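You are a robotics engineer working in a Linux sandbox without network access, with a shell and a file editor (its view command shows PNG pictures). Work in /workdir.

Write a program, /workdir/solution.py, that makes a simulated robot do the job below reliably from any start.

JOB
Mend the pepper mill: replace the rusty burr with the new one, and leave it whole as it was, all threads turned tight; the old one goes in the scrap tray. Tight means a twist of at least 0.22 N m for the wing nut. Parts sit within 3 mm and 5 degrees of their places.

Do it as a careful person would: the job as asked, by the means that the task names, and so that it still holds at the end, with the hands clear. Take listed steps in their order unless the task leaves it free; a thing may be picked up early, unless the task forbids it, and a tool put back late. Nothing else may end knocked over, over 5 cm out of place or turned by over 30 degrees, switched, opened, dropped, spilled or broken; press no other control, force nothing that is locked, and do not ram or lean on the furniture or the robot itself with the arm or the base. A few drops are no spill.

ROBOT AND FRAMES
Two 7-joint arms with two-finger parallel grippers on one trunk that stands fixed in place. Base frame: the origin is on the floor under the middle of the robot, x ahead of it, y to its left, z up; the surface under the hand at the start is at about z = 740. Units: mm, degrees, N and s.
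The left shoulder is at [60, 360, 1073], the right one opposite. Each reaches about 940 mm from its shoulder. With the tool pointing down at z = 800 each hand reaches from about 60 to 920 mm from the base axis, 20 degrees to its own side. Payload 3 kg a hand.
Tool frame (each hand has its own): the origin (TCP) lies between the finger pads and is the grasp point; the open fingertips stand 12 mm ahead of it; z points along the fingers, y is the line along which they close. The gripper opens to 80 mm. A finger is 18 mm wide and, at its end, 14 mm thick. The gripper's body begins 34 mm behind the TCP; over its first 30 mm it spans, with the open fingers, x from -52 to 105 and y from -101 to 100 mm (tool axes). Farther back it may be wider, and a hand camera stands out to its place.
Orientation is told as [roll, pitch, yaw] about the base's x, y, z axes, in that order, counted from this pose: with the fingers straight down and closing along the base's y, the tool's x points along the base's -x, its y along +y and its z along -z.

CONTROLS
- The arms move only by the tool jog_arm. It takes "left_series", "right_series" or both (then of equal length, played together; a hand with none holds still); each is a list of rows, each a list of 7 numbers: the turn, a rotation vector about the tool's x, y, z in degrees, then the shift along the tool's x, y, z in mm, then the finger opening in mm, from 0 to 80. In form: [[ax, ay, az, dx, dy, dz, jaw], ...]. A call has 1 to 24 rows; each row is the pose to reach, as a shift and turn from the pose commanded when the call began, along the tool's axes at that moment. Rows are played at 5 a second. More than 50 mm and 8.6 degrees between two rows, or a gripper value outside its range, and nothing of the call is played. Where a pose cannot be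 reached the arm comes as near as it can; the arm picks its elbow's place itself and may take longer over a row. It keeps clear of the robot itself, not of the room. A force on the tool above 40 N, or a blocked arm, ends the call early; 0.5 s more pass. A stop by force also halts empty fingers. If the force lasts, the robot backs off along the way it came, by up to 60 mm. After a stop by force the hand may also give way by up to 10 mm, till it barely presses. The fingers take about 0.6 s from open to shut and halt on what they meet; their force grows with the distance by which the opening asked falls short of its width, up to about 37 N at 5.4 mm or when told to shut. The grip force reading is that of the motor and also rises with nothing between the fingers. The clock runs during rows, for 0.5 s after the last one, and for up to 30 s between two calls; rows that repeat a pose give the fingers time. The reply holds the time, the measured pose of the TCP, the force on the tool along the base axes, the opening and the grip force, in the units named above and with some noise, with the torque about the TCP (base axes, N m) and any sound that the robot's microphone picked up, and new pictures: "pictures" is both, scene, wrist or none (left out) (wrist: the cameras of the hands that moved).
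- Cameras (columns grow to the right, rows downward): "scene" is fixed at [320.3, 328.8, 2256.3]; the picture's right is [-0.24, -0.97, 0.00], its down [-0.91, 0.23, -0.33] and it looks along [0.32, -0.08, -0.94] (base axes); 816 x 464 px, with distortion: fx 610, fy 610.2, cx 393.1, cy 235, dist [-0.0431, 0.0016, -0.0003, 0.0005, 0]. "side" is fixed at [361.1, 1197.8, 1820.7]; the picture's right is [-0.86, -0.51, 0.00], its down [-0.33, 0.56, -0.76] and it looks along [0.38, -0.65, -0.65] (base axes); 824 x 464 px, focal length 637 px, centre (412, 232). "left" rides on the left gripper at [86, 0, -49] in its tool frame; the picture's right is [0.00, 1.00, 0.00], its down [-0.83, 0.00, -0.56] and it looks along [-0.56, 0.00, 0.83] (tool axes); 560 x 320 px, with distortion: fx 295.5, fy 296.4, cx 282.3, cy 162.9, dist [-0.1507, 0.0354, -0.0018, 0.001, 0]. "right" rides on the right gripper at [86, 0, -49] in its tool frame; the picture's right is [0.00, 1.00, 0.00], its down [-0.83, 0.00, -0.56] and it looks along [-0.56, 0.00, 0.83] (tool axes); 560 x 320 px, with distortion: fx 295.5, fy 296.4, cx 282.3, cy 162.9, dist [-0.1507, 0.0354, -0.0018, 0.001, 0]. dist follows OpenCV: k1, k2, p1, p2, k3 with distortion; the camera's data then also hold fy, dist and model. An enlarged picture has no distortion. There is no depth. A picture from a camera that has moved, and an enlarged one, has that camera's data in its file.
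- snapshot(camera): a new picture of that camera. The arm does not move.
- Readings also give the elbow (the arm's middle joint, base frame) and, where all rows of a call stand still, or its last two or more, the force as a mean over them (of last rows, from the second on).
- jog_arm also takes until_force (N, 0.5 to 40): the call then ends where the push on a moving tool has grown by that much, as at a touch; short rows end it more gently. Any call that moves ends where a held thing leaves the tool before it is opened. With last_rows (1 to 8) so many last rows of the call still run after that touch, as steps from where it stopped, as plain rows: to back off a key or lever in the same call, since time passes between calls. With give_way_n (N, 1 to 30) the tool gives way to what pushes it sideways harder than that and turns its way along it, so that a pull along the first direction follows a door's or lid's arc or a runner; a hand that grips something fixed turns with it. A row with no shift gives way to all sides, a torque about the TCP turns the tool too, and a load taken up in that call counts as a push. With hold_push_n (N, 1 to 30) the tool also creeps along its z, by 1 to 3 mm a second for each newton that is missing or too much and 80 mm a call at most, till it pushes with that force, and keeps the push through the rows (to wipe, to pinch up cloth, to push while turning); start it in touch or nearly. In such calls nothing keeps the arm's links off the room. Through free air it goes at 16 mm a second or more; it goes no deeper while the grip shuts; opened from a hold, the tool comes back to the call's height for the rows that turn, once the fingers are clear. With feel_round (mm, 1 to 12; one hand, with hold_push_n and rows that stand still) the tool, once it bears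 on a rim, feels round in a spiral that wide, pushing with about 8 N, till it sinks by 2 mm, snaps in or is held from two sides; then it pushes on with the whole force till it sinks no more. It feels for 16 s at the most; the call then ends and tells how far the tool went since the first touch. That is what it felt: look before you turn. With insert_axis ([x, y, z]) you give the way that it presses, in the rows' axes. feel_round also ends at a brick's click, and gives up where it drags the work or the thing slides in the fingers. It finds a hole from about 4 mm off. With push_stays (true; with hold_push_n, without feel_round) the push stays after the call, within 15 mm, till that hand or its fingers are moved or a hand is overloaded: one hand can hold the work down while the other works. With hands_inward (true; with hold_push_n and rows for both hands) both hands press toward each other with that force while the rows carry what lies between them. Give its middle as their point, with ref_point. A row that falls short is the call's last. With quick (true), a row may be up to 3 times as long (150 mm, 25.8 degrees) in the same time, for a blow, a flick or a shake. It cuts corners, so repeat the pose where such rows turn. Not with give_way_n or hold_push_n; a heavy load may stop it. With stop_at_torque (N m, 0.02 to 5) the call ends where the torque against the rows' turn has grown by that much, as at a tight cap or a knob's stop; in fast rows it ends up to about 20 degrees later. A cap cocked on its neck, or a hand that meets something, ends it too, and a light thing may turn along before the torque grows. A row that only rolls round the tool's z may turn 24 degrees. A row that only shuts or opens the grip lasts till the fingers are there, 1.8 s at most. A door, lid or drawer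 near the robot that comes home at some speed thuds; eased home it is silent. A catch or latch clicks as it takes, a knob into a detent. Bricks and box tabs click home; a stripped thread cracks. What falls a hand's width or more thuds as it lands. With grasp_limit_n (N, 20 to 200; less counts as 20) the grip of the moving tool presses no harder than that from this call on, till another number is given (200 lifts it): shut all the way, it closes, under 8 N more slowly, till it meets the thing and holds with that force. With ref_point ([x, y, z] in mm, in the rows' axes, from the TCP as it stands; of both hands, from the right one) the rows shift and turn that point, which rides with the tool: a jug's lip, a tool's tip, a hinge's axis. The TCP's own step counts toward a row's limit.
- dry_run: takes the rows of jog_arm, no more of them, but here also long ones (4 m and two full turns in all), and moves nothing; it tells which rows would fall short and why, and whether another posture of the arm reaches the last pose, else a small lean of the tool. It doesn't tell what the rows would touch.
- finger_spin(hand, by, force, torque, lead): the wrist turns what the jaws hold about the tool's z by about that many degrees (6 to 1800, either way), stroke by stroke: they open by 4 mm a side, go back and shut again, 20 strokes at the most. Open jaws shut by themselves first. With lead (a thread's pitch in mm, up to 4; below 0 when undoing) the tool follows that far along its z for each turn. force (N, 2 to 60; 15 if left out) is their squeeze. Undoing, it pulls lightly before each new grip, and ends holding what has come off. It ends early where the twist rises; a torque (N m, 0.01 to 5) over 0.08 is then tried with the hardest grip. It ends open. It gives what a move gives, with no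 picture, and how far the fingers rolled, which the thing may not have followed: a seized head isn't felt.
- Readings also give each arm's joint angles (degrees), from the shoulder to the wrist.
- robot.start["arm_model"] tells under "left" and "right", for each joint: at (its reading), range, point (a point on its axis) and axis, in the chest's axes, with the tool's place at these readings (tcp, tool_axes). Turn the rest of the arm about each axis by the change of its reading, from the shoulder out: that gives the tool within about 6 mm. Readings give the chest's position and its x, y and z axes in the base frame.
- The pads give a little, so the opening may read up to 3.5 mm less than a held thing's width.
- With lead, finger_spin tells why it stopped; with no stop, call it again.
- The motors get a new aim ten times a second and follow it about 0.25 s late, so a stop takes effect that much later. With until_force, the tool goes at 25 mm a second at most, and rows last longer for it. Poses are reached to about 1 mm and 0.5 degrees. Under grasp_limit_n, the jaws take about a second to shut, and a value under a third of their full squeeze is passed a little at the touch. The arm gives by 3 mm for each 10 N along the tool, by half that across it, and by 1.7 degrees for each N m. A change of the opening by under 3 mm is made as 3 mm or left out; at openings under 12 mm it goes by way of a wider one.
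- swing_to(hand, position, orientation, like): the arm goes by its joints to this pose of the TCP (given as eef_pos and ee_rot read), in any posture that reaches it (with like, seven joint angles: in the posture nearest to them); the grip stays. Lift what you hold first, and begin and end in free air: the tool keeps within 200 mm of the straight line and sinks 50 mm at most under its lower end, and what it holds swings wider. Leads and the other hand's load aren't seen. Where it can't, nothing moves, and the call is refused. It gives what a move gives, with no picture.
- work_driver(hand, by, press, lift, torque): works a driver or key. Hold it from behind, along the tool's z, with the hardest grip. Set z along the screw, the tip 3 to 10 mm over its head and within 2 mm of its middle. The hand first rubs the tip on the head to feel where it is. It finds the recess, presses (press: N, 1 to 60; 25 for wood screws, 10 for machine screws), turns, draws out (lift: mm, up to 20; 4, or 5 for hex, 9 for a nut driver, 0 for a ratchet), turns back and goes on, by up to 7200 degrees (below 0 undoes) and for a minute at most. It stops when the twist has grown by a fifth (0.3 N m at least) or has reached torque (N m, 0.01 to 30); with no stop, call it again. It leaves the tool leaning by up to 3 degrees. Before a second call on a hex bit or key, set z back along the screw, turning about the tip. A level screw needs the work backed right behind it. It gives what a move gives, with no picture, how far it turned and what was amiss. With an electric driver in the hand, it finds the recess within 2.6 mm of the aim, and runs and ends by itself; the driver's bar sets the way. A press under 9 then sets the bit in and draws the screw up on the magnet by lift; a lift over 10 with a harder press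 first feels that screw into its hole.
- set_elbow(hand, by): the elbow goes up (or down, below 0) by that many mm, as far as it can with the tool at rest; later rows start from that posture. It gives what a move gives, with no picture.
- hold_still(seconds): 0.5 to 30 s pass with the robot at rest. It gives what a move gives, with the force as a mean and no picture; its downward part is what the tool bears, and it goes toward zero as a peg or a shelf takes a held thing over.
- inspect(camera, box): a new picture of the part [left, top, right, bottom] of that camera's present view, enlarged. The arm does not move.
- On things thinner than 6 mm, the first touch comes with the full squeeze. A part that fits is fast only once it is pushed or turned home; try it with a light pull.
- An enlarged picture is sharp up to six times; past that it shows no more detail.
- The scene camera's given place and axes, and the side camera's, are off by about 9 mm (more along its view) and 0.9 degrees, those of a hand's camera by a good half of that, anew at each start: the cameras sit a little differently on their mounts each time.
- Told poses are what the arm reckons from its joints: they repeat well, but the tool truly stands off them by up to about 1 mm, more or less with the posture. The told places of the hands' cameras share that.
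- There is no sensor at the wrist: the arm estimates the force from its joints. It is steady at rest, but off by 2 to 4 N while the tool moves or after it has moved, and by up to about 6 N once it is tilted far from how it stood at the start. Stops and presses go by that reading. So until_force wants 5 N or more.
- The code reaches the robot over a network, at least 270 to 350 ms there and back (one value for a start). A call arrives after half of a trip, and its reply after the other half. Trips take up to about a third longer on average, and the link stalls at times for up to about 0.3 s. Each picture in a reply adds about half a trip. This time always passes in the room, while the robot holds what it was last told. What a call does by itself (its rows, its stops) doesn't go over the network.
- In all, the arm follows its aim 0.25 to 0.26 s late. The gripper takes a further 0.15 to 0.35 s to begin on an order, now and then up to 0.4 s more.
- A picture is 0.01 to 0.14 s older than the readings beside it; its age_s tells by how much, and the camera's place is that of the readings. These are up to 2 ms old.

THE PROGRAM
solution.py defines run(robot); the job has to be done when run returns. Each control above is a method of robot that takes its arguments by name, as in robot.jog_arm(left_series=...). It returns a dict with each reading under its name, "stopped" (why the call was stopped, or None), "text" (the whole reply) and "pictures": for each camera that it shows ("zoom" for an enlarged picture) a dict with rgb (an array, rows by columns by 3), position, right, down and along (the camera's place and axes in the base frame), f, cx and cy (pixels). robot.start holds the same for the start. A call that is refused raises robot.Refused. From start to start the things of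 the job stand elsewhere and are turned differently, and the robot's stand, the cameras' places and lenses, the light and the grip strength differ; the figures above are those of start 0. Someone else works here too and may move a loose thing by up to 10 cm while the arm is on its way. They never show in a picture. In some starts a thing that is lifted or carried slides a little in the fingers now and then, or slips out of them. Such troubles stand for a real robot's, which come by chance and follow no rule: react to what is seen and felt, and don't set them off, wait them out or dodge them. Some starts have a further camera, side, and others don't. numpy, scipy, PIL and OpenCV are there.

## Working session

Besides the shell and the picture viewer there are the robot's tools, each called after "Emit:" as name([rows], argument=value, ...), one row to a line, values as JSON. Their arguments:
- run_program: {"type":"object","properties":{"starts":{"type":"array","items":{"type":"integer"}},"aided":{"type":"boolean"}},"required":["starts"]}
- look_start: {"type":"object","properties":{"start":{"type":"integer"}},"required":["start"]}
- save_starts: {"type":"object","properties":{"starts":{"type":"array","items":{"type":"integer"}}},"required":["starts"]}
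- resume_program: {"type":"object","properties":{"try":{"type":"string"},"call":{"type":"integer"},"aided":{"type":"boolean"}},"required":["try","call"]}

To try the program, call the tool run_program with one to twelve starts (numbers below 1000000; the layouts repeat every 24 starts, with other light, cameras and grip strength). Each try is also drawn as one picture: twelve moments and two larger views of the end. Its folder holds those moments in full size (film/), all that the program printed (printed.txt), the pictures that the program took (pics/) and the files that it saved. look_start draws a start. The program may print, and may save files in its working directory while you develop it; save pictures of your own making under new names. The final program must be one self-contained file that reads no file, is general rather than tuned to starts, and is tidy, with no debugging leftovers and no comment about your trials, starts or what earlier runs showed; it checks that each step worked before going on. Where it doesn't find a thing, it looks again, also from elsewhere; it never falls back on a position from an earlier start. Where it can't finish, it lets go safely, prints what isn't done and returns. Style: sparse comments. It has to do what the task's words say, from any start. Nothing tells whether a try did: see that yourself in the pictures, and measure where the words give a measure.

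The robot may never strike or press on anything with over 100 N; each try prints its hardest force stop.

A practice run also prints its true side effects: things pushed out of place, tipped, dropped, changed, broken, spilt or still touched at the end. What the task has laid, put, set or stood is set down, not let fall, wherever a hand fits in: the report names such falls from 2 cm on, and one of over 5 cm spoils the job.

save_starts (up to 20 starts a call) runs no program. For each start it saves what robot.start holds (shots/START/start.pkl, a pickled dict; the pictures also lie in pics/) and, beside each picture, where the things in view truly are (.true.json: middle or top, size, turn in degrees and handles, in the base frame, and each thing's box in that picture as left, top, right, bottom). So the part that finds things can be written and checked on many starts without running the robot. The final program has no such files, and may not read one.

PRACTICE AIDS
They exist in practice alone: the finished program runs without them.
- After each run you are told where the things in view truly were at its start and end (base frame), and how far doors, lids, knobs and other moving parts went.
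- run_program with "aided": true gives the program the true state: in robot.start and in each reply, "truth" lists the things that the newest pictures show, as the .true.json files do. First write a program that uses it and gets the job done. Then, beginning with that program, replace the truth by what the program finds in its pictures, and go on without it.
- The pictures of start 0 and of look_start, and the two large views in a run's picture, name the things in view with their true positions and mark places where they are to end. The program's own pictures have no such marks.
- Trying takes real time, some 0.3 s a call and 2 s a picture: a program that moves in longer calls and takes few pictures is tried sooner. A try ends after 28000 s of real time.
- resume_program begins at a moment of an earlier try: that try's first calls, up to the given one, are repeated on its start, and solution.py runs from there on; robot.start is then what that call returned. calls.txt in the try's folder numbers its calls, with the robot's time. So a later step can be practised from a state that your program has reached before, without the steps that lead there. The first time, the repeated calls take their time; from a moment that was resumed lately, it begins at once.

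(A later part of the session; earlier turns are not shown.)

```bash
cd /workdir
cat dev/src/40_job.py | sed -n 1,460p
```

```text
# ---------------------------------------------------------------- the job

LEAD = 1.25 / 360
IN_HAND = (1, 0.3, 4, 1.5, 4, 2)
RINGS = [r * unit(a + 20 * r) for r, n in ((0, 1), (1.3, 6), (2.7, 10), (4.2, 14)) for a in np.arange(n) * 360 / n]
TWISTS = (0, 10, 20, 30, 40, 50, 5, 15, 25, 35, 45, 55)
HEX_PLAY = 7.0
ROUND_ABOUT = ((108, 0, 185), (18, 0, 185), (-72, 0, 185), (-152, 25, 200))


class OutOfReach(Trouble):
    """A loose part cannot be seen or gripped."""


def diameters(x, z, width):
    return [((x, 0, z), unit(angle), width) for angle in range(0, 180, 10)]


class Part:
    """`grips` are the usual tool poses in the part's frame, the best first, and `turn` is the handiest yaw for them.
    `pinches` are further holds, as (middle, direction, width). `period` is the part's symmetry, `rise` frees it
    from the mill, `beside` is where it is best parked, counted from the mill, and `stance` is its tilt there."""

    def __init__(self, name, solids, grips, pinches, opening, width, turn, period, rise, beside, stance=0):
        self.name, self.solids, self.grips, self.pinches = name, solids, grips, pinches
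        self.opening, self.width, self.turn, self.period = opening, width, turn, period
        self.rise, self.beside, self.stance = rise, beside, stance
        self.centre = np.average([solid.points.mean(axis=0) for solid in solids], 0, [solid.volume for solid in solids])
        self.home = self.pose = self.hold = self.arm = None
        self.lost = self.done = self.confirmed = False

    @property
    def now(self):
        return self.pose if self.arm is None else self.arm.pose @ self.hold

    @property
    def spot(self):
        return apply(self.pose, self.centre)

    @property
    def mounted(self):
        return not self.lost and apart(self.now[:3, 3], self.home[:3, 3]) < 12 and tilt_of(self.now) < 25


def make_parts():
    x, y, z = np.eye(3)
    crank = Part("crank", CRANK, [tool_at((0, 0, 13.5), yaw) for yaw in (180, 0)],
                 diameters(0, 8, 23.5) + diameters(74, 22, 25) + [((38, 0, 2.5), y, 13.6), ((38, 0, 2.5), z, 5)],
                 opening=45, width=23.7, turn=-170, period=360, rise=30, beside=(-100, 450))
    slanting = [((0, -2 * side, 9), (0, 0.5 * side, 0.866), 19) for side in (-1, 1)]
    nuts = [Part("wing nut", NUT, [tool_at((0, 0, 13.3), 0)],
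                 [((0, 0, 14.5), x, 36.5), ((0, 0, 6), y, 16.5), *slanting],
                 opening=44, width=16.0, turn=10, period=180, rise=20, beside=(-160, aside)) for aside in (350, 270)]
    bar = [((along, 0, 5), *way) for along in (-45, -25, 25, 45) for way in ((y, 23.6), (z, 10))]
    bridge = Part("bridge", BRIDGE, [tool_at((0, 0, 25), 0)], diameters(0, 18, 23.7) + bar,
                  opening=45, width=23.7, turn=-80, period=180, rise=66, beside=(-170, 130))
    rim = frame((0, -42, 63.8), roll=20) @ tool_at((-1, -4.5, -6), 0, -45)
    hopper = Part("hopper", HOPPER, [rim], diameters(0, 12, 56),
                  opening=24, width=7.0, turn=-90, period=15, rise=132, beside=(-20, 185))
    shank = [pinch for height in (55, 75, 100) for pinch in diameters(0, height, 11.8)]
    rusty = Part("rusty burr", burr_solids("rust"), [backed(tool_at((0, 0, 63), 0, -60), 3)], shank,
                 opening=36, width=11.6, turn=-10, period=5, rise=30, beside=(-170, -300), stance=97)
    leaning = [tool_at((0, 0, 104), 0, -25), tool_at((0, 0, 97), 0, -45), backed(tool_at((0, 0, 73), 0, -50), 5.5)]
    burr = Part("new burr", burr_solids("steel"), leaning, shank,
                opening=40, width=11.8, turn=10, period=5, rise=30, beside=(-170, 0), stance=97)
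    return crank, *nuts, bridge, hopper, rusty, burr


class Job:
    def __init__(self, robot):
        self.robot = robot
        self.left, self.right = Arm(robot, "left"), Arm(robot, "right")
        self.parts = make_parts()
        self.crank, *self.nuts, self.bridge, self.hopper, self.rusty, self.burr = self.parts
        self.covers = self.parts[:5]
        self.mill = self.tray = self.block = self.spare_block = None
        self.table, self.strokes, self.to_do, self.failed_grips = TABLE, 0, [], []
        self.chance = np.random.default_rng(0)

    def things(self, *without):
        things = [(solids, pose) for solids, pose in ((BASE, self.mill), (TRAY_WALLS, self.tray), (BLOCK, self.block),
                                                      (BLOCK, self.spare_block)) if solids not in without]
        things += [(part.solids, part.now) for part in self.parts if part not in without and not part.lost]
        return [(solids, pose) for solids, pose in things if pose is not None]

    def owner(self, part):
        return self.right if part is self.rusty else self.left

    def withdraw(self, arm):
        rest = tool_at(arm.shoulder + (320, 140 * arm.sign, 25), 0)
        if not arm.near(rest, 20, 20):
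            arm.go(rest, height=ALOFT + 60)

    def make_room(self, arm):
        self.withdraw(self.right if arm is self.left else self.left)

    def view_of(self, arm, point, turn, pitch, distance):
        """A picture of a point, the hand turned from the arm's bearing."""
        self.make_room(arm)
        for more in range(0, 200, 20):
            pose = arm.aimed_at(point, arm.bearing(point) + turn * arm.sign, pitch, distance + more)
            if pose[2, 3] > TABLE + 240 or clearance(apply(pose, hand_points(arm.jaw)), self.things()) > 28:
                break
        with suppress(Blocked):
            arm.go(pose, height=ALOFT)
        return arm.look()

    # ------------------------------------------------------------ finding

    def overviews(self):
        """Pictures of the whole table, first from the fixed cameras and then from the hands."""
        for camera in ("scene", "side"):
            if camera in self.robot.start["pictures"]:
                self.withdraw(self.right)
                self.withdraw(self.left)
                yield View(self.robot.snapshot(camera=camera)["pictures"][camera], np.eye(4))
        for arm, bearing in product((self.left, self.right), (-30, -5, 20)):
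            spot = (arm.shoulder + 720 * unit(bearing * arm.sign)) * (1, 1, 0) + TABLE * UP
            yield self.view_of(arm, spot, 0, 10, 450)

    def survey(self):
        seen = []
        for view in self.overviews():
            seen.append(view)
            found = sightings(view, TOP)
            if found and found[0][0] > 0.4 and self.measure_mill(found[0][1]):
                break
        else:
            raise Trouble("the mill is not to be seen")
        self.adjust_right_camera()
        self.tray = self.seek(self.right, TRAY, seen, self.tray_in, "scrap tray")
        self.block = self.seek(self.left, BLOCK, seen, self.block_in, "new burr")
        self.burr.pose = raised(self.block, 5)

    def measure_mill(self, rough):
        """Fit the mill and the hand camera's mounting to views from all round."""
        arm = self.left
        view = self.view_of(arm, apply(rough, 145 * UP), 18, 0, 280)
        found = sightings(view, TOP)
        if not found or found[0][0] < 0.35:
            return False
        arm.tint = view.tint
        pose, _ = fit(TOP, found[0][1], [view], (10, 10, 0, 0, 0, 8), reach=14)
        stands = ((18, -35, 250), *ROUND_ABOUT, (-72, -30, 240))
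        views = [view] + [self.view_of(arm, apply(pose, 145 * UP), *stand) for stand in stands]
        pose, share = calibrate(TOP, pose, views, (10, 10, 10, 0, 0, 5))
        note("mill", pose, share)  #DEV
        if share < 0.45:
            return False
        arm.fix, self.table = inverse(view.told) @ view.pose, pose[2, 3]
        self.mill = frame(pose[:3, 3], nearest(yaw_of(pose), arm.bearing(pose[:3, 3]) - 90, 180))
        places = ((0, 171), (-60, 142), (60, 142), (0, 132), (0, 68), (0, 53), (0, 53))
        for part, (x, z) in zip(self.parts, places):
            part.home = self.mill @ frame((x, 0, z))
            part.pose = None if part is self.burr else part.home
        for part in (self.crank, *self.nuts):
            pose, _ = self.pointing(part, views[2:6])
            part.home = part.pose = frame(part.home[:3, 3], yaw_of(pose))
            note("first " + part.name, pose, _)  #DEV
        return True

    def pointing(self, part, views):
        """Fit the crank or a wing nut at its place, whichever way it points."""
        marks = CRANK[2:3] if part is self.crank else NUT
        masks = [colour_mask(view, marks) for view in views]
        turns = [part.home @ frame(yaw=yaw) for yaw in range(0, part.period, 5)]
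        best = max(turns, key=lambda turn: sum(overlap(view, marks, turn, *mask) for view, mask in zip(views, masks)))
        return fit(part.solids, best, views, (0.5, 0.5, 3, 1, 3, 5), reach=4, others=self.things(part))

    def adjust_right_camera(self):
        arm, stands = self.right, ((70, -10, 300), (0, -25, 240), (-70, -10, 300))
        views = [self.view_of(arm, apply(self.mill, 130 * UP), *stand) for stand in stands]
        _, share = calibrate(TOP, self.mill, views, (0,) * 6)
        note("right camera", inverse(views[0].told) @ views[0].pose, share)  #DEV
        if share > 0.35:
            arm.fix, arm.tint = inverse(views[0].told) @ views[0].pose, views[0].tint

    def seek(self, arm, solids, seen, confirm, name):
        """Take a closer look at whatever may be a thing, till it is confirmed."""
        for view in chain(seen, self.overviews()):
            tried = []
            for score, pose in sightings(view, solids, self.things()):
                place = pose[:3, 3]
                fresh = all(apart(place, old) > 40 for old in tried)
                if score > 0.3 and fresh and 400 < apart(place, arm.shoulder) < 930:
                    tried.append(place)
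                    pose = confirm(self.view_of(arm, place, 0, 0, 340))
                    if pose is not None:
                        return pose
        raise Trouble(f"the {name} is not to be seen")

    def tray_in(self, view):
        known = self.things(TRAY_WALLS)
        for score, pose in sightings(view, TRAY, known)[:2]:
            pose, share = fit(TRAY, pose, [view], (8, 8, 0, 0, 0, 8), reach=12, others=known)
            note("tray", pose, share, score)  #DEV
            if score > 0.5 and share > 0.35:
                return pose
        return None

    def block_in(self, view):
        """The block in which the new burr stands."""
        known = self.things(self.burr, BLOCK)
        for score, pose in sightings(view, BLOCK, known)[:3]:
            pose, share = fit(STOCK, pose, [view], (8, 8, 0, 0, 0, 10), reach=10, others=known)
            ring = view.project(apply(pose, [13 * unit(a) + 21 * UP for a in range(0, 360, 30)]))
            wood = likeness(view.sample(ring[None]), view.table)["wood"].mean()
            note("block", pose, share, score, wood)  #DEV
            if score > 0.3 and share > 0.45:
                if wood < 0.4:
                    return pose
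                self.spare_block = pose
        return None

    def in_block(self, part):
        return part is self.burr and apart(part.pose[:3, 3], self.block[:3, 3]) < 5 and tilt_of(part.pose) < 10

    def sighted(self, part, view):
        """Bring a resting part's pose up to date from a picture, if it is about where it was."""
        if self.in_block(part):
            pose, share = fit(STOCK, self.block, [view], (3, 3, 0, 0, 0, 4), reach=5, others=self.things(part, BLOCK))
            note("sighted block", pose, share)  #DEV
            if share > 0.45:
                self.block, part.pose = pose, pose @ inverse(self.block) @ part.pose
            return share > 0.45
        slack = (3, 3, 0, 0, 0, 4 * (part.period >= 180)) if tilt_of(part.pose) < 1 else (1.5, 1.5, 0.5, 2, 2, 3)
        pose, share = fit(part.solids, part.pose, [view], slack, 4, frame(part.spot), self.things(part))
        note("sighted " + part.name, pose, share, part.pose)  #DEV
        if share > 0.35:
            part.pose = pose
        return share > 0.35

    def search(self, part):
        """Find a part that is not where it was, however it lies."""
        last = part.spot * (1, 1, 0) + self.table * UP
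        arm, known, tried = self.arm_for(last), self.things(part), []
        stocked, part.lost = self.in_block(part), True
        if not stocked and apart(last, part.home[:3, 3]) < 60 and self.examine(part, apply(part.home, part.centre)):
            return
        around = (self.view_of(arm, last, *stand, 430) for stand in ((0, 15), (-80, 5), (70, 5), (-170, 20)))
        for view in chain(around, self.overviews()):
            block = self.block_in(view) if stocked else None
            if block is not None:
                self.block, part.pose, part.lost = block, raised(block, 5), False
                return
            spots = sorted(patches(view, part.solids, known), key=lambda entry: apart(entry[1], last) / 250 - entry[0])
            for spot in [spot for _, spot in spots if all(apart(spot, old) > 35 for old in tried)][:2]:
                tried.append(spot)
                if len(tried) < 16 and self.examine(part, spot):
                    return
        raise OutOfReach(f"the {part.name} is not to be found")

    def arm_for(self, spot):
        return self.left if spot[1] > -50 else self.right

    def examine(self, part, spot):
        """Look at a spot from three sides, and take down the part's pose if it is there."""
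        arm, known, length = self.arm_for(spot), self.things(part), length_of(part.solids)
        distance = np.clip(4 * length, 190, 340)
        views = [self.view_of(arm, spot, *stand, distance) for stand in ((70, 0), (0, 15), (-80, 0))]
        hints = [raised(part.home, by) @ frame(yaw=yaw) for by in (0, 7, 14) for yaw in range(0, part.period, 10)]
        pose, cover, share = locate(part.solids, views, known, spot, hints * (apart(spot, part.home[:3, 3]) < 60))
        note("examine " + part.name, pose, cover, share, spot, tilt_of(pose), lowest(part.solids, pose))  #DEV
        buried = clearance(apply(pose, [part.centre]), [(BASE[:3], self.mill)]) < 0
        plain = cover > 0.1 and share > 0.25 and cover + share > 0.58
        if buried or not (plain or cover > 0.25 and self.in_hopper(part, pose)):
            return False
        if lowest(part.solids, pose) < self.table + 3:
            pose = frame(pose[:3, 3], yaw_of(pose)) if tilt_of(pose) < 10 else pose
            pose = raised(pose, self.table - lowest(part.solids, pose))
        part.pose, part.lost = pose, False
        return True

    def on_table(self, part):
        return not part.lost and lowest(part.solids, part.pose) < self.table + 6

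    def in_hopper(self, part, pose):
        return part in self.nuts and clearance(apply(pose, [part.centre]), [(HOPPER, self.hopper.now)]) < 0

    # ------------------------------------------------------------ gripping

    def grounded(self, tool, opening):
        """The tool pose, raised as far as the table demands."""
        return raised(tool, max(self.table + sag(tool, opening) - tool[2, 3], 0))

    def room(self, arm, part, tool, opening):
        """The hand's least distance from other things on its way down to a grip; negative where it cannot get there."""
        too_low = tool[2, 3] - sag(tool, opening) < self.table - 1
        if too_low or not (arm.reaches(tool) and arm.reaches(raised(tool, 25))):
            return -np.inf
        way = (tool, *[raised(backed(tool), by) for by in (0, 25, 70)])
        known = self.things(part)
        room = min(clearance(np.concatenate([apply(pose, hand_points(opening)) for pose in way]), known),
                   arm.forearm_clearance(tool, known))
        failed = any(hand is arm and np.abs((tool - old)[:3] * (60, 60, 60, 1)).max() < 12
                     for hand, old in self.failed_grips)
        return min(room, -0.5) if failed else room

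    def best_grip(self, arm, part, pose, grips):
        """Of the part's like poses and the grips, the handiest pair that leaves the hand room, with that room."""
        def awkward(tool):
            turn = arm.angles(tool)[2] - arm.bearing(tool[:3, 3])
            return abs(nearest(turn - part.turn * arm.sign, 0)) + 600 * abs(tool[2, 1])

        enough, best = 12 if part.stance else 1, (pose, grips[0], -np.inf)
        for grip in grips:
            tools = [pose @ frame(yaw=turn) @ grip for turn in range(0, 360, part.period)]
            for tool in sorted([tool for tool in tools if abs(tool[2, 1]) < 0.55 and tool[2, 2] < -0.45], key=awkward):
                room = self.room(arm, part, tool, part.opening)
                if room > best[2] + 0.5 or room >= enough:
                    best = tool @ inverse(grip), grip, room
                if room >= enough:
                    return best
        return best

    def grasp(self, part, arm, grip, widths, opening):
        """Shut the fingers on a part after a last look at it, and tell whether they hold it."""
        self.make_room(arm)
        before, tool, confirmed, part.confirmed = part.pose, part.pose @ grip, part.confirmed, False
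        with suppress(Blocked):
            arm.go(arm.drawn_in(raised(backed(tool), 25)), opening, ALOFT)
            if not self.sighted(part, arm.look()) and not confirmed:
                self.search(part)
                part.confirmed = np.linalg.norm(part.spot - apply(before, part.centre)) < 3
                return False
            if np.linalg.norm((part.pose @ grip - tool)[:3, 3]) > 4 or abs(yaw_of(part.pose @ inverse(before))) > 5:
                return False
            tool = self.grounded(part.pose @ grip, opening)
            arm.go(backed(tool))
            if arm.lower(tool, force=9) < -2.5 * tool[2, 2] + 0.5:
                arm.settle(tool)
                if arm.clasp(*widths):
                    part.arm, part.hold = arm, inverse(tool) @ part.pose
                    note("clasp " + part.name, arm.gap, arm.pose, tool)  #DEV
                    return True
        note("missed " + part.name, arm.gap, arm.pose, tool)  #DEV
        self.failed_grips.append((arm, tool))
        arm.set_jaw(opening)
        arm.back_off()
        self.search(part)
        return False

    def usual_plan(self, part):
        """The usual grip as (arm, grip, width, how the part is to lie), if there is room for it."""
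        arm, threaded = self.owner(part), part in self.nuts and part.mounted
        grips = [raised(grip, 2.7 * threaded) for grip in part.grips]
        part.pose, grip, room = self.best_grip(arm, part, part.pose, grips)
        note("grip " + part.name, part.pose, room)  #DEV
        return (arm, grip, part.width, frame(pitch=part.stance)) if threaded or room > -1 else None

    def take(self, part):
        """Get a part into its usual grip."""
        if part.lost:
            self.search(part)
        for attempt in range(12):
            plan = self.usual_plan(part)
            if plan is None or attempt in (5, 9) and not part.mounted:
                self.set_free(part)
            elif tilt_of(part.pose) > 25 and not part.stance:
                self.rearrange(part, part.beside, *plan)
            elif self.grasp(part, *plan[:2], (part.width - 2.5, part.width + 2.5), part.opening):
                return
        raise OutOfReach(f"the {part.name} cannot be gripped")

    def skew_pinches(self, part):
        """Pinches from all sides, which turn the part as the fingers shut."""
        points, pinches = filling(part.solids), []
        for middle, angle in product({tuple(part.centre), *[pinch[0] for pinch in part.pinches]}, range(0, 180, 20)):
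            across, along = unit(angle) @ part.pose[:3, :3], unit(angle + 90) @ part.pose[:3, :3]
            between = (points[np.abs((points - middle) @ along) < 9] - middle) @ across
            if len(between) and np.ptp(between) < 62:
                pinches.append((middle + across * (between.min() + between.max()) / 2, across, np.ptp(between)))
        return pinches

    def pinch_plans(self, part, pinches):
        """Ways to pinch a part and lay it down nearer to its stance, as (cost, grip, width, how it is to lie)."""
        pitches = np.arange(-60, 61, 4)
        leans = np.array([tool_at((0, 0, 0), 0, pitch) for pitch in pitches])
        ups, sags = leans[:, 2, :3], np.array([sag(lean, 40) for lean in leans])
        corners, plans = corners_of(part.solids), []
        for (middle, direction, width), side in product(pinches, (-1, 1)):
            spot, across = apply(part.pose, middle), side * part.pose[:3, :3] @ direction
            if abs(across[2]) > 0.35:
                continue
            for pitch, lean in zip(pitches, leans):
                attitude = frame(spot, heading(across) - 90, roll=np.degrees(np.arcsin(across[2]))) @ lean
                floor = self.table + 0.3 + sag(attitude, width + 14)
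                for along, up in product((-8, -4, 0, 4, 8), (0, 6)):
                    tool = frame(along * unit(heading(across) - 90) + max(up, floor - spot[2]) * UP) @ attitude
                    x, _, z = apply(inverse(tool), spot)
                    if min(9 - abs(x), 12 - z) < 2 or z < -6:
                        continue
                    hold = inverse(tool) @ part.pose
                    heights = -(apply(hold, corners) @ ups.T).min(axis=0)
                    tilts = np.degrees(np.arccos(np.clip(ups @ hold[:3, 2], -1, 1)))
                    weight = apply(hold, part.centre)
                    costs = (np.maximum(abs(tilts - part.stance), 8) + heights + ups @ weight + 0.1 * abs(pitches)
                             + 10 * np.maximum(sags - heights, 0))
                    cost = (costs.min() + 0.1 * abs(pitch) + 60 * abs(across[2]) - 1.5 * min(9 - abs(x), 12 - z, 6)
                            + 0.15 * np.linalg.norm(weight))
                    plans.append((cost, inverse(hold), width, leans[costs.argmin()] @ hold))
        return plans

    def free_pinch(self, part, pinches):
        itself = [(part.solids, part.pose)]
        options = [(cost + 25 * (arm is not self.owner(part)) + 4 * self.chance.random(), arm, *plan)
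                   for cost, *plan in self.pinch_plans(part, pinches) for arm in (self.left, self.right)]
        for _, arm, grip, width, lie in sorted(options, key=lambda option: option[0]):
            tool, opening = part.pose @ grip, width + 16
            if self.room(arm, part, tool, opening) > 1.5:
                way = [apply(backed(tool, by), hand_points(opening)) for by in (0, 15, 35)]
                if clearance(np.concatenate([*way, apply(tool, finger_points(width + 3))]), itself) > 1:
                    return arm, grip, width, lie
        return None

    def set_free(self, part):
        """Lay a part where its usual grip fits, or else clear away a loose part that bars the way to it."""
        plan = self.free_pinch(part, part.pinches) or self.free_pinch(part, self.skew_pinches(part))
        if plan:
            return self.rearrange(part, part.beside, *plan)
        far_off = max(self.covers, key=lambda other: apart(self.mill[:2, 3] + other.beside, part.spot)).beside
        for other in sorted(self.covers, key=lambda other: apart(other.spot, part.spot)):
            if other is not part and self.on_table(other) and apart(other.spot, part.spot) < 150:
                plan = self.usual_plan(other) or self.free_pinch(other, other.pinches)
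                if plan:
                    return self.rearrange(other, far_off, *plan)
        raise OutOfReach(f"the {part.name} lies where no hand can take it")

    def rearrange(self, part, beside, arm, grip, width, lie):
        """Take a part by a grip and lay it in the open; it goes back where it lay if that fails."""
        note("rearrange " + part.name, part.pose, arm.side, part.pose @ grip, width, lie @ grip)  #DEV
        beside = beside if arm is self.owner(part) else (-170, -130)
        place = self.free_place(arm, part, beside, (-85, -25, 35, 95), grip, lie)
        if self.grasp(part, arm, grip, (2.5, width + 4), width + 16):
            arm.shift(25 * UP, pace=8)
            try:
                self.set_down(part, place)
            except Blocked:
                arm.shift(30 * UP, pace=8)
                self.set_down(part, part.pose)
            self.search(part)

    # ------------------------------------------------------------ carrying

    def check_hold(self, part):
        """See how the part sits in the fingers, and tell whether it has swung round in them."""
        arm, before = part.arm, part.now
        view, pivot = arm.look(), frame(arm.at, yaw_of(arm.pose))
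        solids, slack = part.solids, IN_HAND
        if part is self.burr:
            solids, slack = solids[1:2], (0.2, 0.2, 4, 0, 6 * (tilt_of(part.pose) > 20), 0)
        pose, share = fit(solids, before, [view], slack, 7, pivot)
        if share < 0.5:
            mask = colour_mask(view, part.solids, self.things(part), 0)
            swings = [arm.pose @ frame(slide * UP, pitch=pitch) @ part.hold
                      for pitch in range(-90, 91, 6) for slide in (0, 6)]
            for swing in sorted(swings, key=lambda swing: -overlap(view, part.solids, swing, *mask))[:3]:
                other, other_share = fit(solids, swing, [view], slack, 7, pivot)
```

```bash
cd /workdir && cat dev/src/40_job.py | sed -n 460,910p
```

```text
                other, other_share = fit(solids, swing, [view], slack, 7, pivot)
                if other_share > max(share + 0.15, 0.5):
                    pose, share = other, other_share
        note("hold " + part.name, inverse(arm.pose) @ pose, share, inverse(pivot) @ pose, inverse(pivot) @ before)  #DEV
        if share > 0.35:
            part.hold = inverse(arm.pose) @ pose
        return tilt_of(inverse(before) @ part.now) > 8

    def lift(self, part):
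        mounted = part.mounted
        if mounted and part in self.nuts:
            self.unscrew(part)
        part.arm.shift((part.rise if mounted else 25) * UP, pace=8)

    def carry(self, part, pose, above):
        """Bring the held part over a pose."""
        goal = pose @ inverse(part.hold)
        hang = max(goal[2, 3] - lowest(part.solids, pose), part.arm.at[2] - lowest(part.solids, part.now))
        part.arm.go(raised(goal, above), height=self.table + (180 if part.stance else 205) + hang)

    def release(self, part):
        arm, part.pose, part.arm = part.arm, part.now, None
        arm.set_jaw(min(max(part.opening, arm.gap + 14), 80))
        arm.back_off()

    def free_place(self, arm, part, beside, turns, grip, lie):
        """A pose on bare table near a spot beside the mill, with room for the hand at one of the turns."""
        wish, known, corners = self.mill[:3, 3] + (*beside, 0), self.things(part), corners_of(part.solids)
        spots = [spot for spot in wish + lattice((-240, 240), (-240, 240), (0, 0), 20)
                 if all(480 < apart(spot, hand.shoulder) < 725 for hand in (arm, self.owner(part)))]
        for stand in ((0, 15, 430), (-60, 15, 480), (60, 15, 480)):
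            view = self.view_of(arm, wish, *stand)
            bare = likeness(cv2.medianBlur(view.rgb, 5), view.table)["table"] > 0.4
            for spot, turn in product(sorted(spots, key=lambda spot: apart(spot, wish)), turns):
                pose = frame(yaw=arm.bearing(spot) + turn * arm.sign - arm.angles(lie @ grip)[2]) @ lie
                low, high = apply(pose, corners).min(axis=0), apply(pose, corners).max(axis=0)
                offset = spot - np.append((low + high)[:2] / 2, low[2])
                pose = frame(offset) @ pose
                ground = offset + lattice(*zip(low[:2] - 25, high[:2] + 25), (low[2], low[2]), 6)
                pixels, tool = view.project(ground), self.grounded(pose @ grip, part.opening)
                if (view.shows(pixels).all() and bare[tuple(pixels.astype(int).T[::-1])].mean() > 0.97
                        and clearance(ground + 5 * UP, known) > 10 and self.room(arm, part, tool, part.opening) > 12):
                    note("place for " + part.name, pose)  #DEV
                    return pose
        raise Trouble(f"there is no room for the {part.name}")

    def usual_place(self, part):
        grip = part.grips[0] if part.arm is None else inverse(part.hold)
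        if part is self.burr:
            socket = self.block[:3, 3] + 5 * UP
            return frame(socket, self.left.bearing(socket) - yaw_of(grip @ tool_at((0, 0, 0), 0)))
        turns = [part.turn + more for more in (0, 30, -30, 90)]
        return self.free_place(self.owner(part), part, part.beside, turns, grip, frame(pitch=part.stance))

    def set_down(self, part, pose):
        arm = part.arm
        goal = pose @ inverse(part.hold)
        self.carry(part, pose, 40)
        for _ in range(3):
            swung = self.check_hold(part)
            better = pose @ inverse(part.hold)
            if not swung or self.room(arm, part, raised(better, 3), arm.gap) > 0:
                goal = better
            if not swung:
                break
            goal = raised(goal, self.table - lowest(part.solids, goal @ part.hold))
            arm.go(raised(goal, 40))
        arm.go(raised(goal, 20))
        height = arm.lower(raised(goal, -8)) - 8
        note("set down " + part.name, height)  #DEV
        if height > 12:
            raise Blocked(f"something lies where the {part.name} was to go")
        self.release(part)
        if tilt_of(part.pose) < 10:
            part.pose = frame((*part.pose[:2, 3], pose[2, 3]), yaw_of(part.pose))

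    def handle(self, part, deliver, settled=lambda part: False):
        """Take a part and deliver it, beginning anew wherever it slips away or does not get there."""
        for _ in range(8):
            try:
                if part.arm is None:
                    self.take(part)
                if deliver(part):
                    return
            except Slipped:
                arm, part.pose, part.arm = part.arm, part.now, None
                note("SLIPPED " + part.name, part.pose)  #DEV
                arm.set_jaw(part.opening)
                self.search(part)
                if settled(part):
                    return
            except Blocked:
                note("BLOCKED " + part.name, traceback.format_exc().splitlines()[-1])  #DEV
                for arm in (self.left, self.right):
                    if arm.at[2] < self.table + 220:
                        with suppress(Slipped):
                            arm.shift(30 * UP, pace=8)
        raise Trouble(f"the {part.name} does not get to its place")

    def park(self, part):
        def lay_aside(part):
            self.lift(part)
            pose, room = None, 0
            if places:
                pose, _, room = self.best_grip(part.arm, part, places.pop(), [inverse(part.hold)])
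            self.set_down(part, pose if room > 0 else self.usual_place(part))
            return True

        places = [self.usual_place(part)]
        self.handle(part, lay_aside, self.on_table)

    def take_off(self, part):
        """Park a part of the mill. If it falls where the other parts bar the way, it is left for later."""
        if part.mounted:
            part.done = False
            try:
                self.park(part)
            except OutOfReach:
                note("LEFT FOR LATER " + part.name)  #DEV
                if part.mounted:
                    raise

    def empty_hopper(self):
        """Tip the hopper out low over bare table. Returns its tipped pose."""
        def pour(part):
            self.lift(part)
            pivot = frame((*(place @ grip)[:2, 3], self.table + 90), heading(place[:3, 1]) - 90)
            tips = [pivot @ frame(pitch=angle) @ frame(-grip[:3, 3]) @ grip for angle in (0, 50, 100, 125)]
            self.carry(part, tips[0] @ part.hold, 0)
            part.arm.move(tips[-1], via=tips[1:-1], rest=3)
            note("POURED", part.arm.pose)  #DEV
            part.arm.move(tips[0], via=tips[-2:0:-1])
            self.set_down(part, part.pose)
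            return True

        grip = self.hopper.grips[0]
        place = self.free_place(self.left, self.hopper, (-60, 320), (-120, -115, -125), grip, frame(pitch=100))
        self.handle(self.hopper, pour, self.on_table)
        return place

    def fetch_strays(self):
        for part in self.covers:
            if not self.on_table(part):
                with suppress(OutOfReach):
                    self.search(part)
                if part in self.nuts and (part.lost or self.in_hopper(part, part.pose)):
                    part.pose, part.lost = self.empty_hopper(), True
            if not self.on_table(part):
                self.park(part)

    def clear_base(self):
        """Fetch whatever has fallen onto the mill or into the hopper. The burr comes out first if it bars the way."""
        try:
            self.fetch_strays()
        except OutOfReach:
            self.scrap()
            self.take_off(self.burr)
            self.fetch_strays()

    def insert(self, part, home):
        """Lower the held part into place, trying round about wherever it bears too early."""
        arm, slack = part.arm, 10.5 if part in self.nuts else 3.5
        tries = [(offset, 0) for offset in RINGS]
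        if part is self.crank:
            sense = 1 if arm.angles(arm.pose)[2] < arm.bearing(arm.at) - 45 else -1
            tries = list(zip(RINGS[:1] * 5 + RINGS[:7] * 2 + RINGS, cycle(sense * twist for twist in TWISTS)))
        centre, level, count = home, np.inf, 0
        while count < len(tries):
            offset, twist = tries[count]
            aim = frame(offset) @ centre
            goal = aim @ frame(yaw=twist) @ inverse(part.hold)
            if level < np.inf:
                arm.shift(4 * UP)
            arm.settle(raised(goal, min(level + 4.5, part.rise)))
            height = arm.lower(raised(goal, -4)) - 4
            if slack < height < level - 4:
                self.check_hold(part)
                height = part.now[2, 3] - home[2, 3]
            note("insert " + part.name, height, offset, twist)  #DEV
            if height < slack:
                return True
            if height < level - 1.2:
                centre, level, count = aim, height, 0
            count += 1
        return False

    def point_crank(self):
        """Turn the seated crank to where it pointed before, with the hexagon in the middle of its play."""
        crank = self.crank
        for _ in range(3):
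            error = yaw_of(inverse(crank.home) @ crank.now)
            note("crank off by", error)  #DEV
            if abs(error) < 1:
                break
            crank.arm.shift(0.2 * UP, -error, spin=5)
            self.check_hold(crank)
        for turn in (-HEX_PLAY, 2 * HEX_PLAY, -HEX_PLAY):
            crank.arm.shift(0.1 * UP, turn, spin=5)

    def mount(self, part):
        arm = part.arm
        self.lift(part)
        for _ in range(3):
            home, _, room = self.best_grip(arm, part, part.home, [inverse(part.hold)])
            if part in self.nuts:
                home, room = frame(home[:3, 3], arm.bearing(home[:3, 3]) + 100), 0
            note("mount " + part.name, home, room)  #DEV
            if room < -3:
                break
            self.carry(part, home, part.rise + 3)
            if not self.check_hold(part):
                break
        if room < -3 or not self.insert(part, home):
            arm.shift(part.rise * UP, pace=8)
            self.set_down(part, self.usual_place(part))
            return False
        if part in self.nuts:
            self.screw(part)
        if part is self.crank:
            self.point_crank()
        self.release(part)
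        return self.seated(part, home)

    def seated(self, part, home):
        """See whether a part that has just been let go sits in its place."""
        views = []
        for stands in (ROUND_ABOUT[2:0:-1], ROUND_ABOUT[::3]):
            views += [self.view_of(self.left, apply(self.mill, 145 * UP), *stand) for stand in stands]
            if part in (self.crank, *self.nuts):
                pose, share = self.pointing(part, views)
            else:
                pose, share = fit(part.solids, home, views, (1, 1, 3, 2, 2, 3), reach=5, others=self.things(part))
            note("seated " + part.name, pose, share, inverse(home) @ pose)  #DEV
            askew = part is self.crank and abs(yaw_of(inverse(home) @ pose)) > 4
            placed = apart(pose[:3, 3], home[:3, 3]) < 3 and -7 < pose[2, 3] - home[2, 3] < 3
            if share > 0.35 and placed and tilt_of(pose) < 5 and not askew:
                part.pose = frame(home[:3, 3], yaw_of(pose))
                return True
        if share > 0.5:
            part.pose = pose
        else:
            self.search(part)
        return False

    def put_on(self, part):
        if not part.done:
            self.handle(part, self.mount)
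            part.done = True

    # ------------------------------------------------------------ threads

    def wind_back(self, nut, turn, rise=0.0):
        """Let go of the nut and turn the hand half round."""
        self.left.holding = False
        self.left.play([[0, 0, 0, 0, 0, -rise, 0], [0, 0, 0, 0, 0, -rise, nut.opening]]
                       + [[0, 0, -turn * k / 8, 0, 0, -rise, nut.opening] for k in range(1, 9)])

    def stroke(self, turn, after=(), **options):
        """Grip the nut and turn it along its thread."""
        arm = self.left
        rows = [[0, 0, -turn * k / 8, 0, 0, -LEAD * turn * k / 8, 0] for k in range(9)]
        stopped = arm.play(rows + [np.add(rows[-1], (0, 0, 0, 0, 0, -rise, 0)) for rise in after], **options)
        if not 11 < arm.gap < 24:
            raise Slipped("the wing nut is not in the fingers")
        return stopped

    def unscrew(self, nut):
        arm = self.left
        turn = np.clip(arm.bearing(arm.at) + 100 - arm.angles(arm.pose)[2], 0, 188)
        for stroke in range(24):
            level = arm.at[2] + LEAD * turn
            self.stroke(turn, after=(4.5, 4.5))
            note("undo", stroke, arm.at[2] - level, arm.at, arm.gap)  #DEV
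            if arm.at[2] - level > 2.8:
                arm.holding, self.strokes = True, max(self.strokes, stroke)
                return
            turn = 180
            sink = 0.6 * (stroke < 4)
            self.wind_back(nut, -turn, -4.5 - sink)
            nut.hold = frame(-sink * UP) @ nut.hold
        raise Trouble("the wing nut does not come off")

    def screw(self, nut):
        """Run a nut that lies on its stud down the thread, and tighten it."""
        arm = self.left
        arm.set_jaw(nut.opening)
        arm.settle(tool_at(nut.home[:3, 3] + 23 * UP, arm.angles(arm.pose)[2]))
        arm.set_jaw(0)
        arm.shift(-UP)
        for _ in range(self.strokes - 2):
            stopped = self.stroke(-180, stop_at_torque=0.7)
            note("do", _, arm.at, arm.angles(arm.pose), arm.gap, arm.read("wrist_torque"), stopped)  #DEV
            if stopped:
                break
            self.wind_back(nut, 180)
        self.tighten(nut)

    def tighten(self, nut):
        arm = self.left
        end = arm.bearing(arm.at) - 80
        for _ in range(30):
            if arm.angles(arm.pose)[2] < end + 10:
                self.wind_back(nut, 180)
            if not arm.clasp(11, 24):
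                raise Slipped("the wing nut is not in the fingers")
            stopped = None
            while not stopped and arm.angles(arm.pose)[2] > end + 5:
                turn = max(end - arm.angles(arm.pose)[2], -92)
                stopped = arm.shift(LEAD * turn * UP, turn, spin=4, stop_at_torque=0.55)
            note("do slowly", arm.at, arm.angles(arm.pose), arm.gap, arm.read("wrist_torque"), stopped)  #DEV
            if stopped and self.resists(nut):
                return
        raise Trouble("the wing nut does not get tight")

    def resists(self, nut):
        """Twist the nut on by small steps, let go and tell whether it was tight."""
        arm = self.left
        for _ in range(8):
            arm.shift((0, 0, 0), -3, rest=2)
            twist = arm.read("wrist_torque")[2]
            note("twist", twist, arm.gap, arm.angles(arm.pose))  #DEV
            if twist > 0.95:
                break
        arm.set_jaw(nut.opening)
        note("tight", twist, arm.read("wrist_torque")[2])  #DEV
        return twist - arm.read("wrist_torque")[2] > 0.65

    def retighten(self):
        """One nut rocks the bridge a little under the other, so both are tried once more."""
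        arm = self.left
        for nut in self.nuts[::-1]:
            place = nut.home[:3, 3]
            tool = tool_at(place + 16 * UP, nearest(yaw_of(nut.pose), arm.bearing(place) + 20, 180))
            arm.go(raised(tool, 30), nut.opening, height=place[2] + 68)
            arm.lower(tool, force=9)
            arm.settle(tool)
            self.tighten(nut)
            arm.shift(30 * UP, pace=10)

    # ------------------------------------------------------------ steps

    def in_tray(self, part):
        points = apply(inverse(self.tray) @ part.pose, corners_of(part.solids))
        return np.all(np.abs(points).max(axis=0) < (92, 62, 48))

    def lay_in_tray(self, part):
        arm = self.right
        self.lift(part)
        if arm.angles(arm.pose)[1] < -20:
            arm.go(tool_at((self.tray[0, 3] - 50, self.tray[1, 3], self.table + 235), 0, -20), height=self.table + 235)
        for _ in range(4):
            along = nearest(yaw_of(self.tray), 170, 180)
            goal = tool_at(self.tray[:3, 3] - 3 * unit(along) + 23 * UP, along, 33)
            arm.go(frame(60 * unit(along)) @ raised(goal, 170), height=self.table + 190)
            tray, share = fit(TRAY, self.tray, [arm.look()], (6, 6, 0, 0, 0, 5), 10, others=self.things(TRAY_WALLS))
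            note("tray again", tray, share)  #DEV
            if share > 0.4:
                break
            arm.go(arm.drawn_in(frame(110 * unit(along - 90)) @ raised(arm.pose, 90)))
            tray = self.tray_in(arm.look())
            self.tray = self.tray if tray is None else tray
        else:
            raise Trouble("the scrap tray is not to be found")
        goal, self.tray = tray @ inverse(self.tray) @ goal, tray
        arm.go(raised(goal, 60))
        arm.go(raised(goal, 30))
        arm.lower(raised(goal, -12))
        note("tray touch", arm.at[2] - goal[2, 3])  #DEV
        self.release(part)
        if not self.sighted(part, arm.look()):
            self.search(part)
        return self.in_tray(part)

    def scrap(self):
        """Lay the rusty burr in the tray. Should it fall in, it is laid down anew if a hand can get at it."""
        if not self.rusty.done:
            try:
                self.handle(self.rusty, self.lay_in_tray)
            except OutOfReach:
                if self.rusty.lost or not self.in_tray(self.rusty):
                    raise
            self.rusty.done = True

    def steps(self):
        near, far = self.nuts
        return [("take off the crank", self.take_off, self.crank),
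                ("take off the first wing nut", self.take_off, near),
                ("take off the second wing nut", self.take_off, far),
                ("take off the bridge", self.take_off, self.bridge),
                ("take off the hopper", self.take_off, self.hopper),
                ("clear the base", self.clear_base),
                ("lay the rusty burr in the tray", self.scrap),
                ("put in the new burr", self.put_on, self.burr),
                ("put on the hopper", self.put_on, self.hopper),
                ("put on the bridge", self.put_on, self.bridge),
                ("screw on the first wing nut", self.put_on, far),
                ("screw on the second wing nut", self.put_on, near),
                ("tighten both wing nuts fully", self.retighten),
                ("put on the crank", self.put_on, self.crank)]

    def mend(self):
        """Work through the steps. A part that has fallen into the mill is got out by taking the mill apart again."""
        self.to_do = [("find the mill, the tray and the new burr", self.survey)] + self.steps()
        self.to_do = self.to_do[resume(self):]  #DEV
        spare_rounds = 2
        while self.to_do:
            checkpoint(self, 15 - len(self.to_do), self.to_do[0][0])  #DEV
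            _, action, *parts = self.to_do[0]
            try:
                action(*parts)
                self.to_do.pop(0)
            except OutOfReach:
                note("OUT OF REACH", traceback.format_exc().splitlines()[-1])  #DEV
                in_mill = any(not self.on_table(part) and apart(part.spot, self.mill[:3, 3]) < 200 for part in parts)
                if not (in_mill and spare_rounds):
                    raise
                self.to_do, spare_rounds = self.steps(), spare_rounds - 1

    def finish(self):
        """Put down whatever is still held and take the hands away."""
        for part in self.parts:
            if part.arm is not None:
                with suppress(Trouble, self.robot.Refused):
                    if not part.mounted:
                        self.set_down(part, self.usual_place(part))
            if part.arm is not None:
                with suppress(Trouble, self.robot.Refused):
                    part.arm.lower(raised(part.arm.pose, self.table - part.arm.at[2]))
                    self.release(part)
        for arm in (self.left, self.right):
            with suppress(Trouble, self.robot.Refused):
                self.withdraw(arm)


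def run(robot):
    robot = Logged(robot)  #DEV
    job = Job(robot)
    robot.job = job  #DEV
    try:
        job.mend()
        print("The mill is mended.")
    except Exception as trouble:
        print(f"Stopped: {trouble}. Not done: {'; '.join(step[0] for step in job.to_do)}.")
        note("GAVE UP", traceback.format_exc())  #DEV
    job.finish()
    robot.snapshot(camera="scene")  #DEV
```

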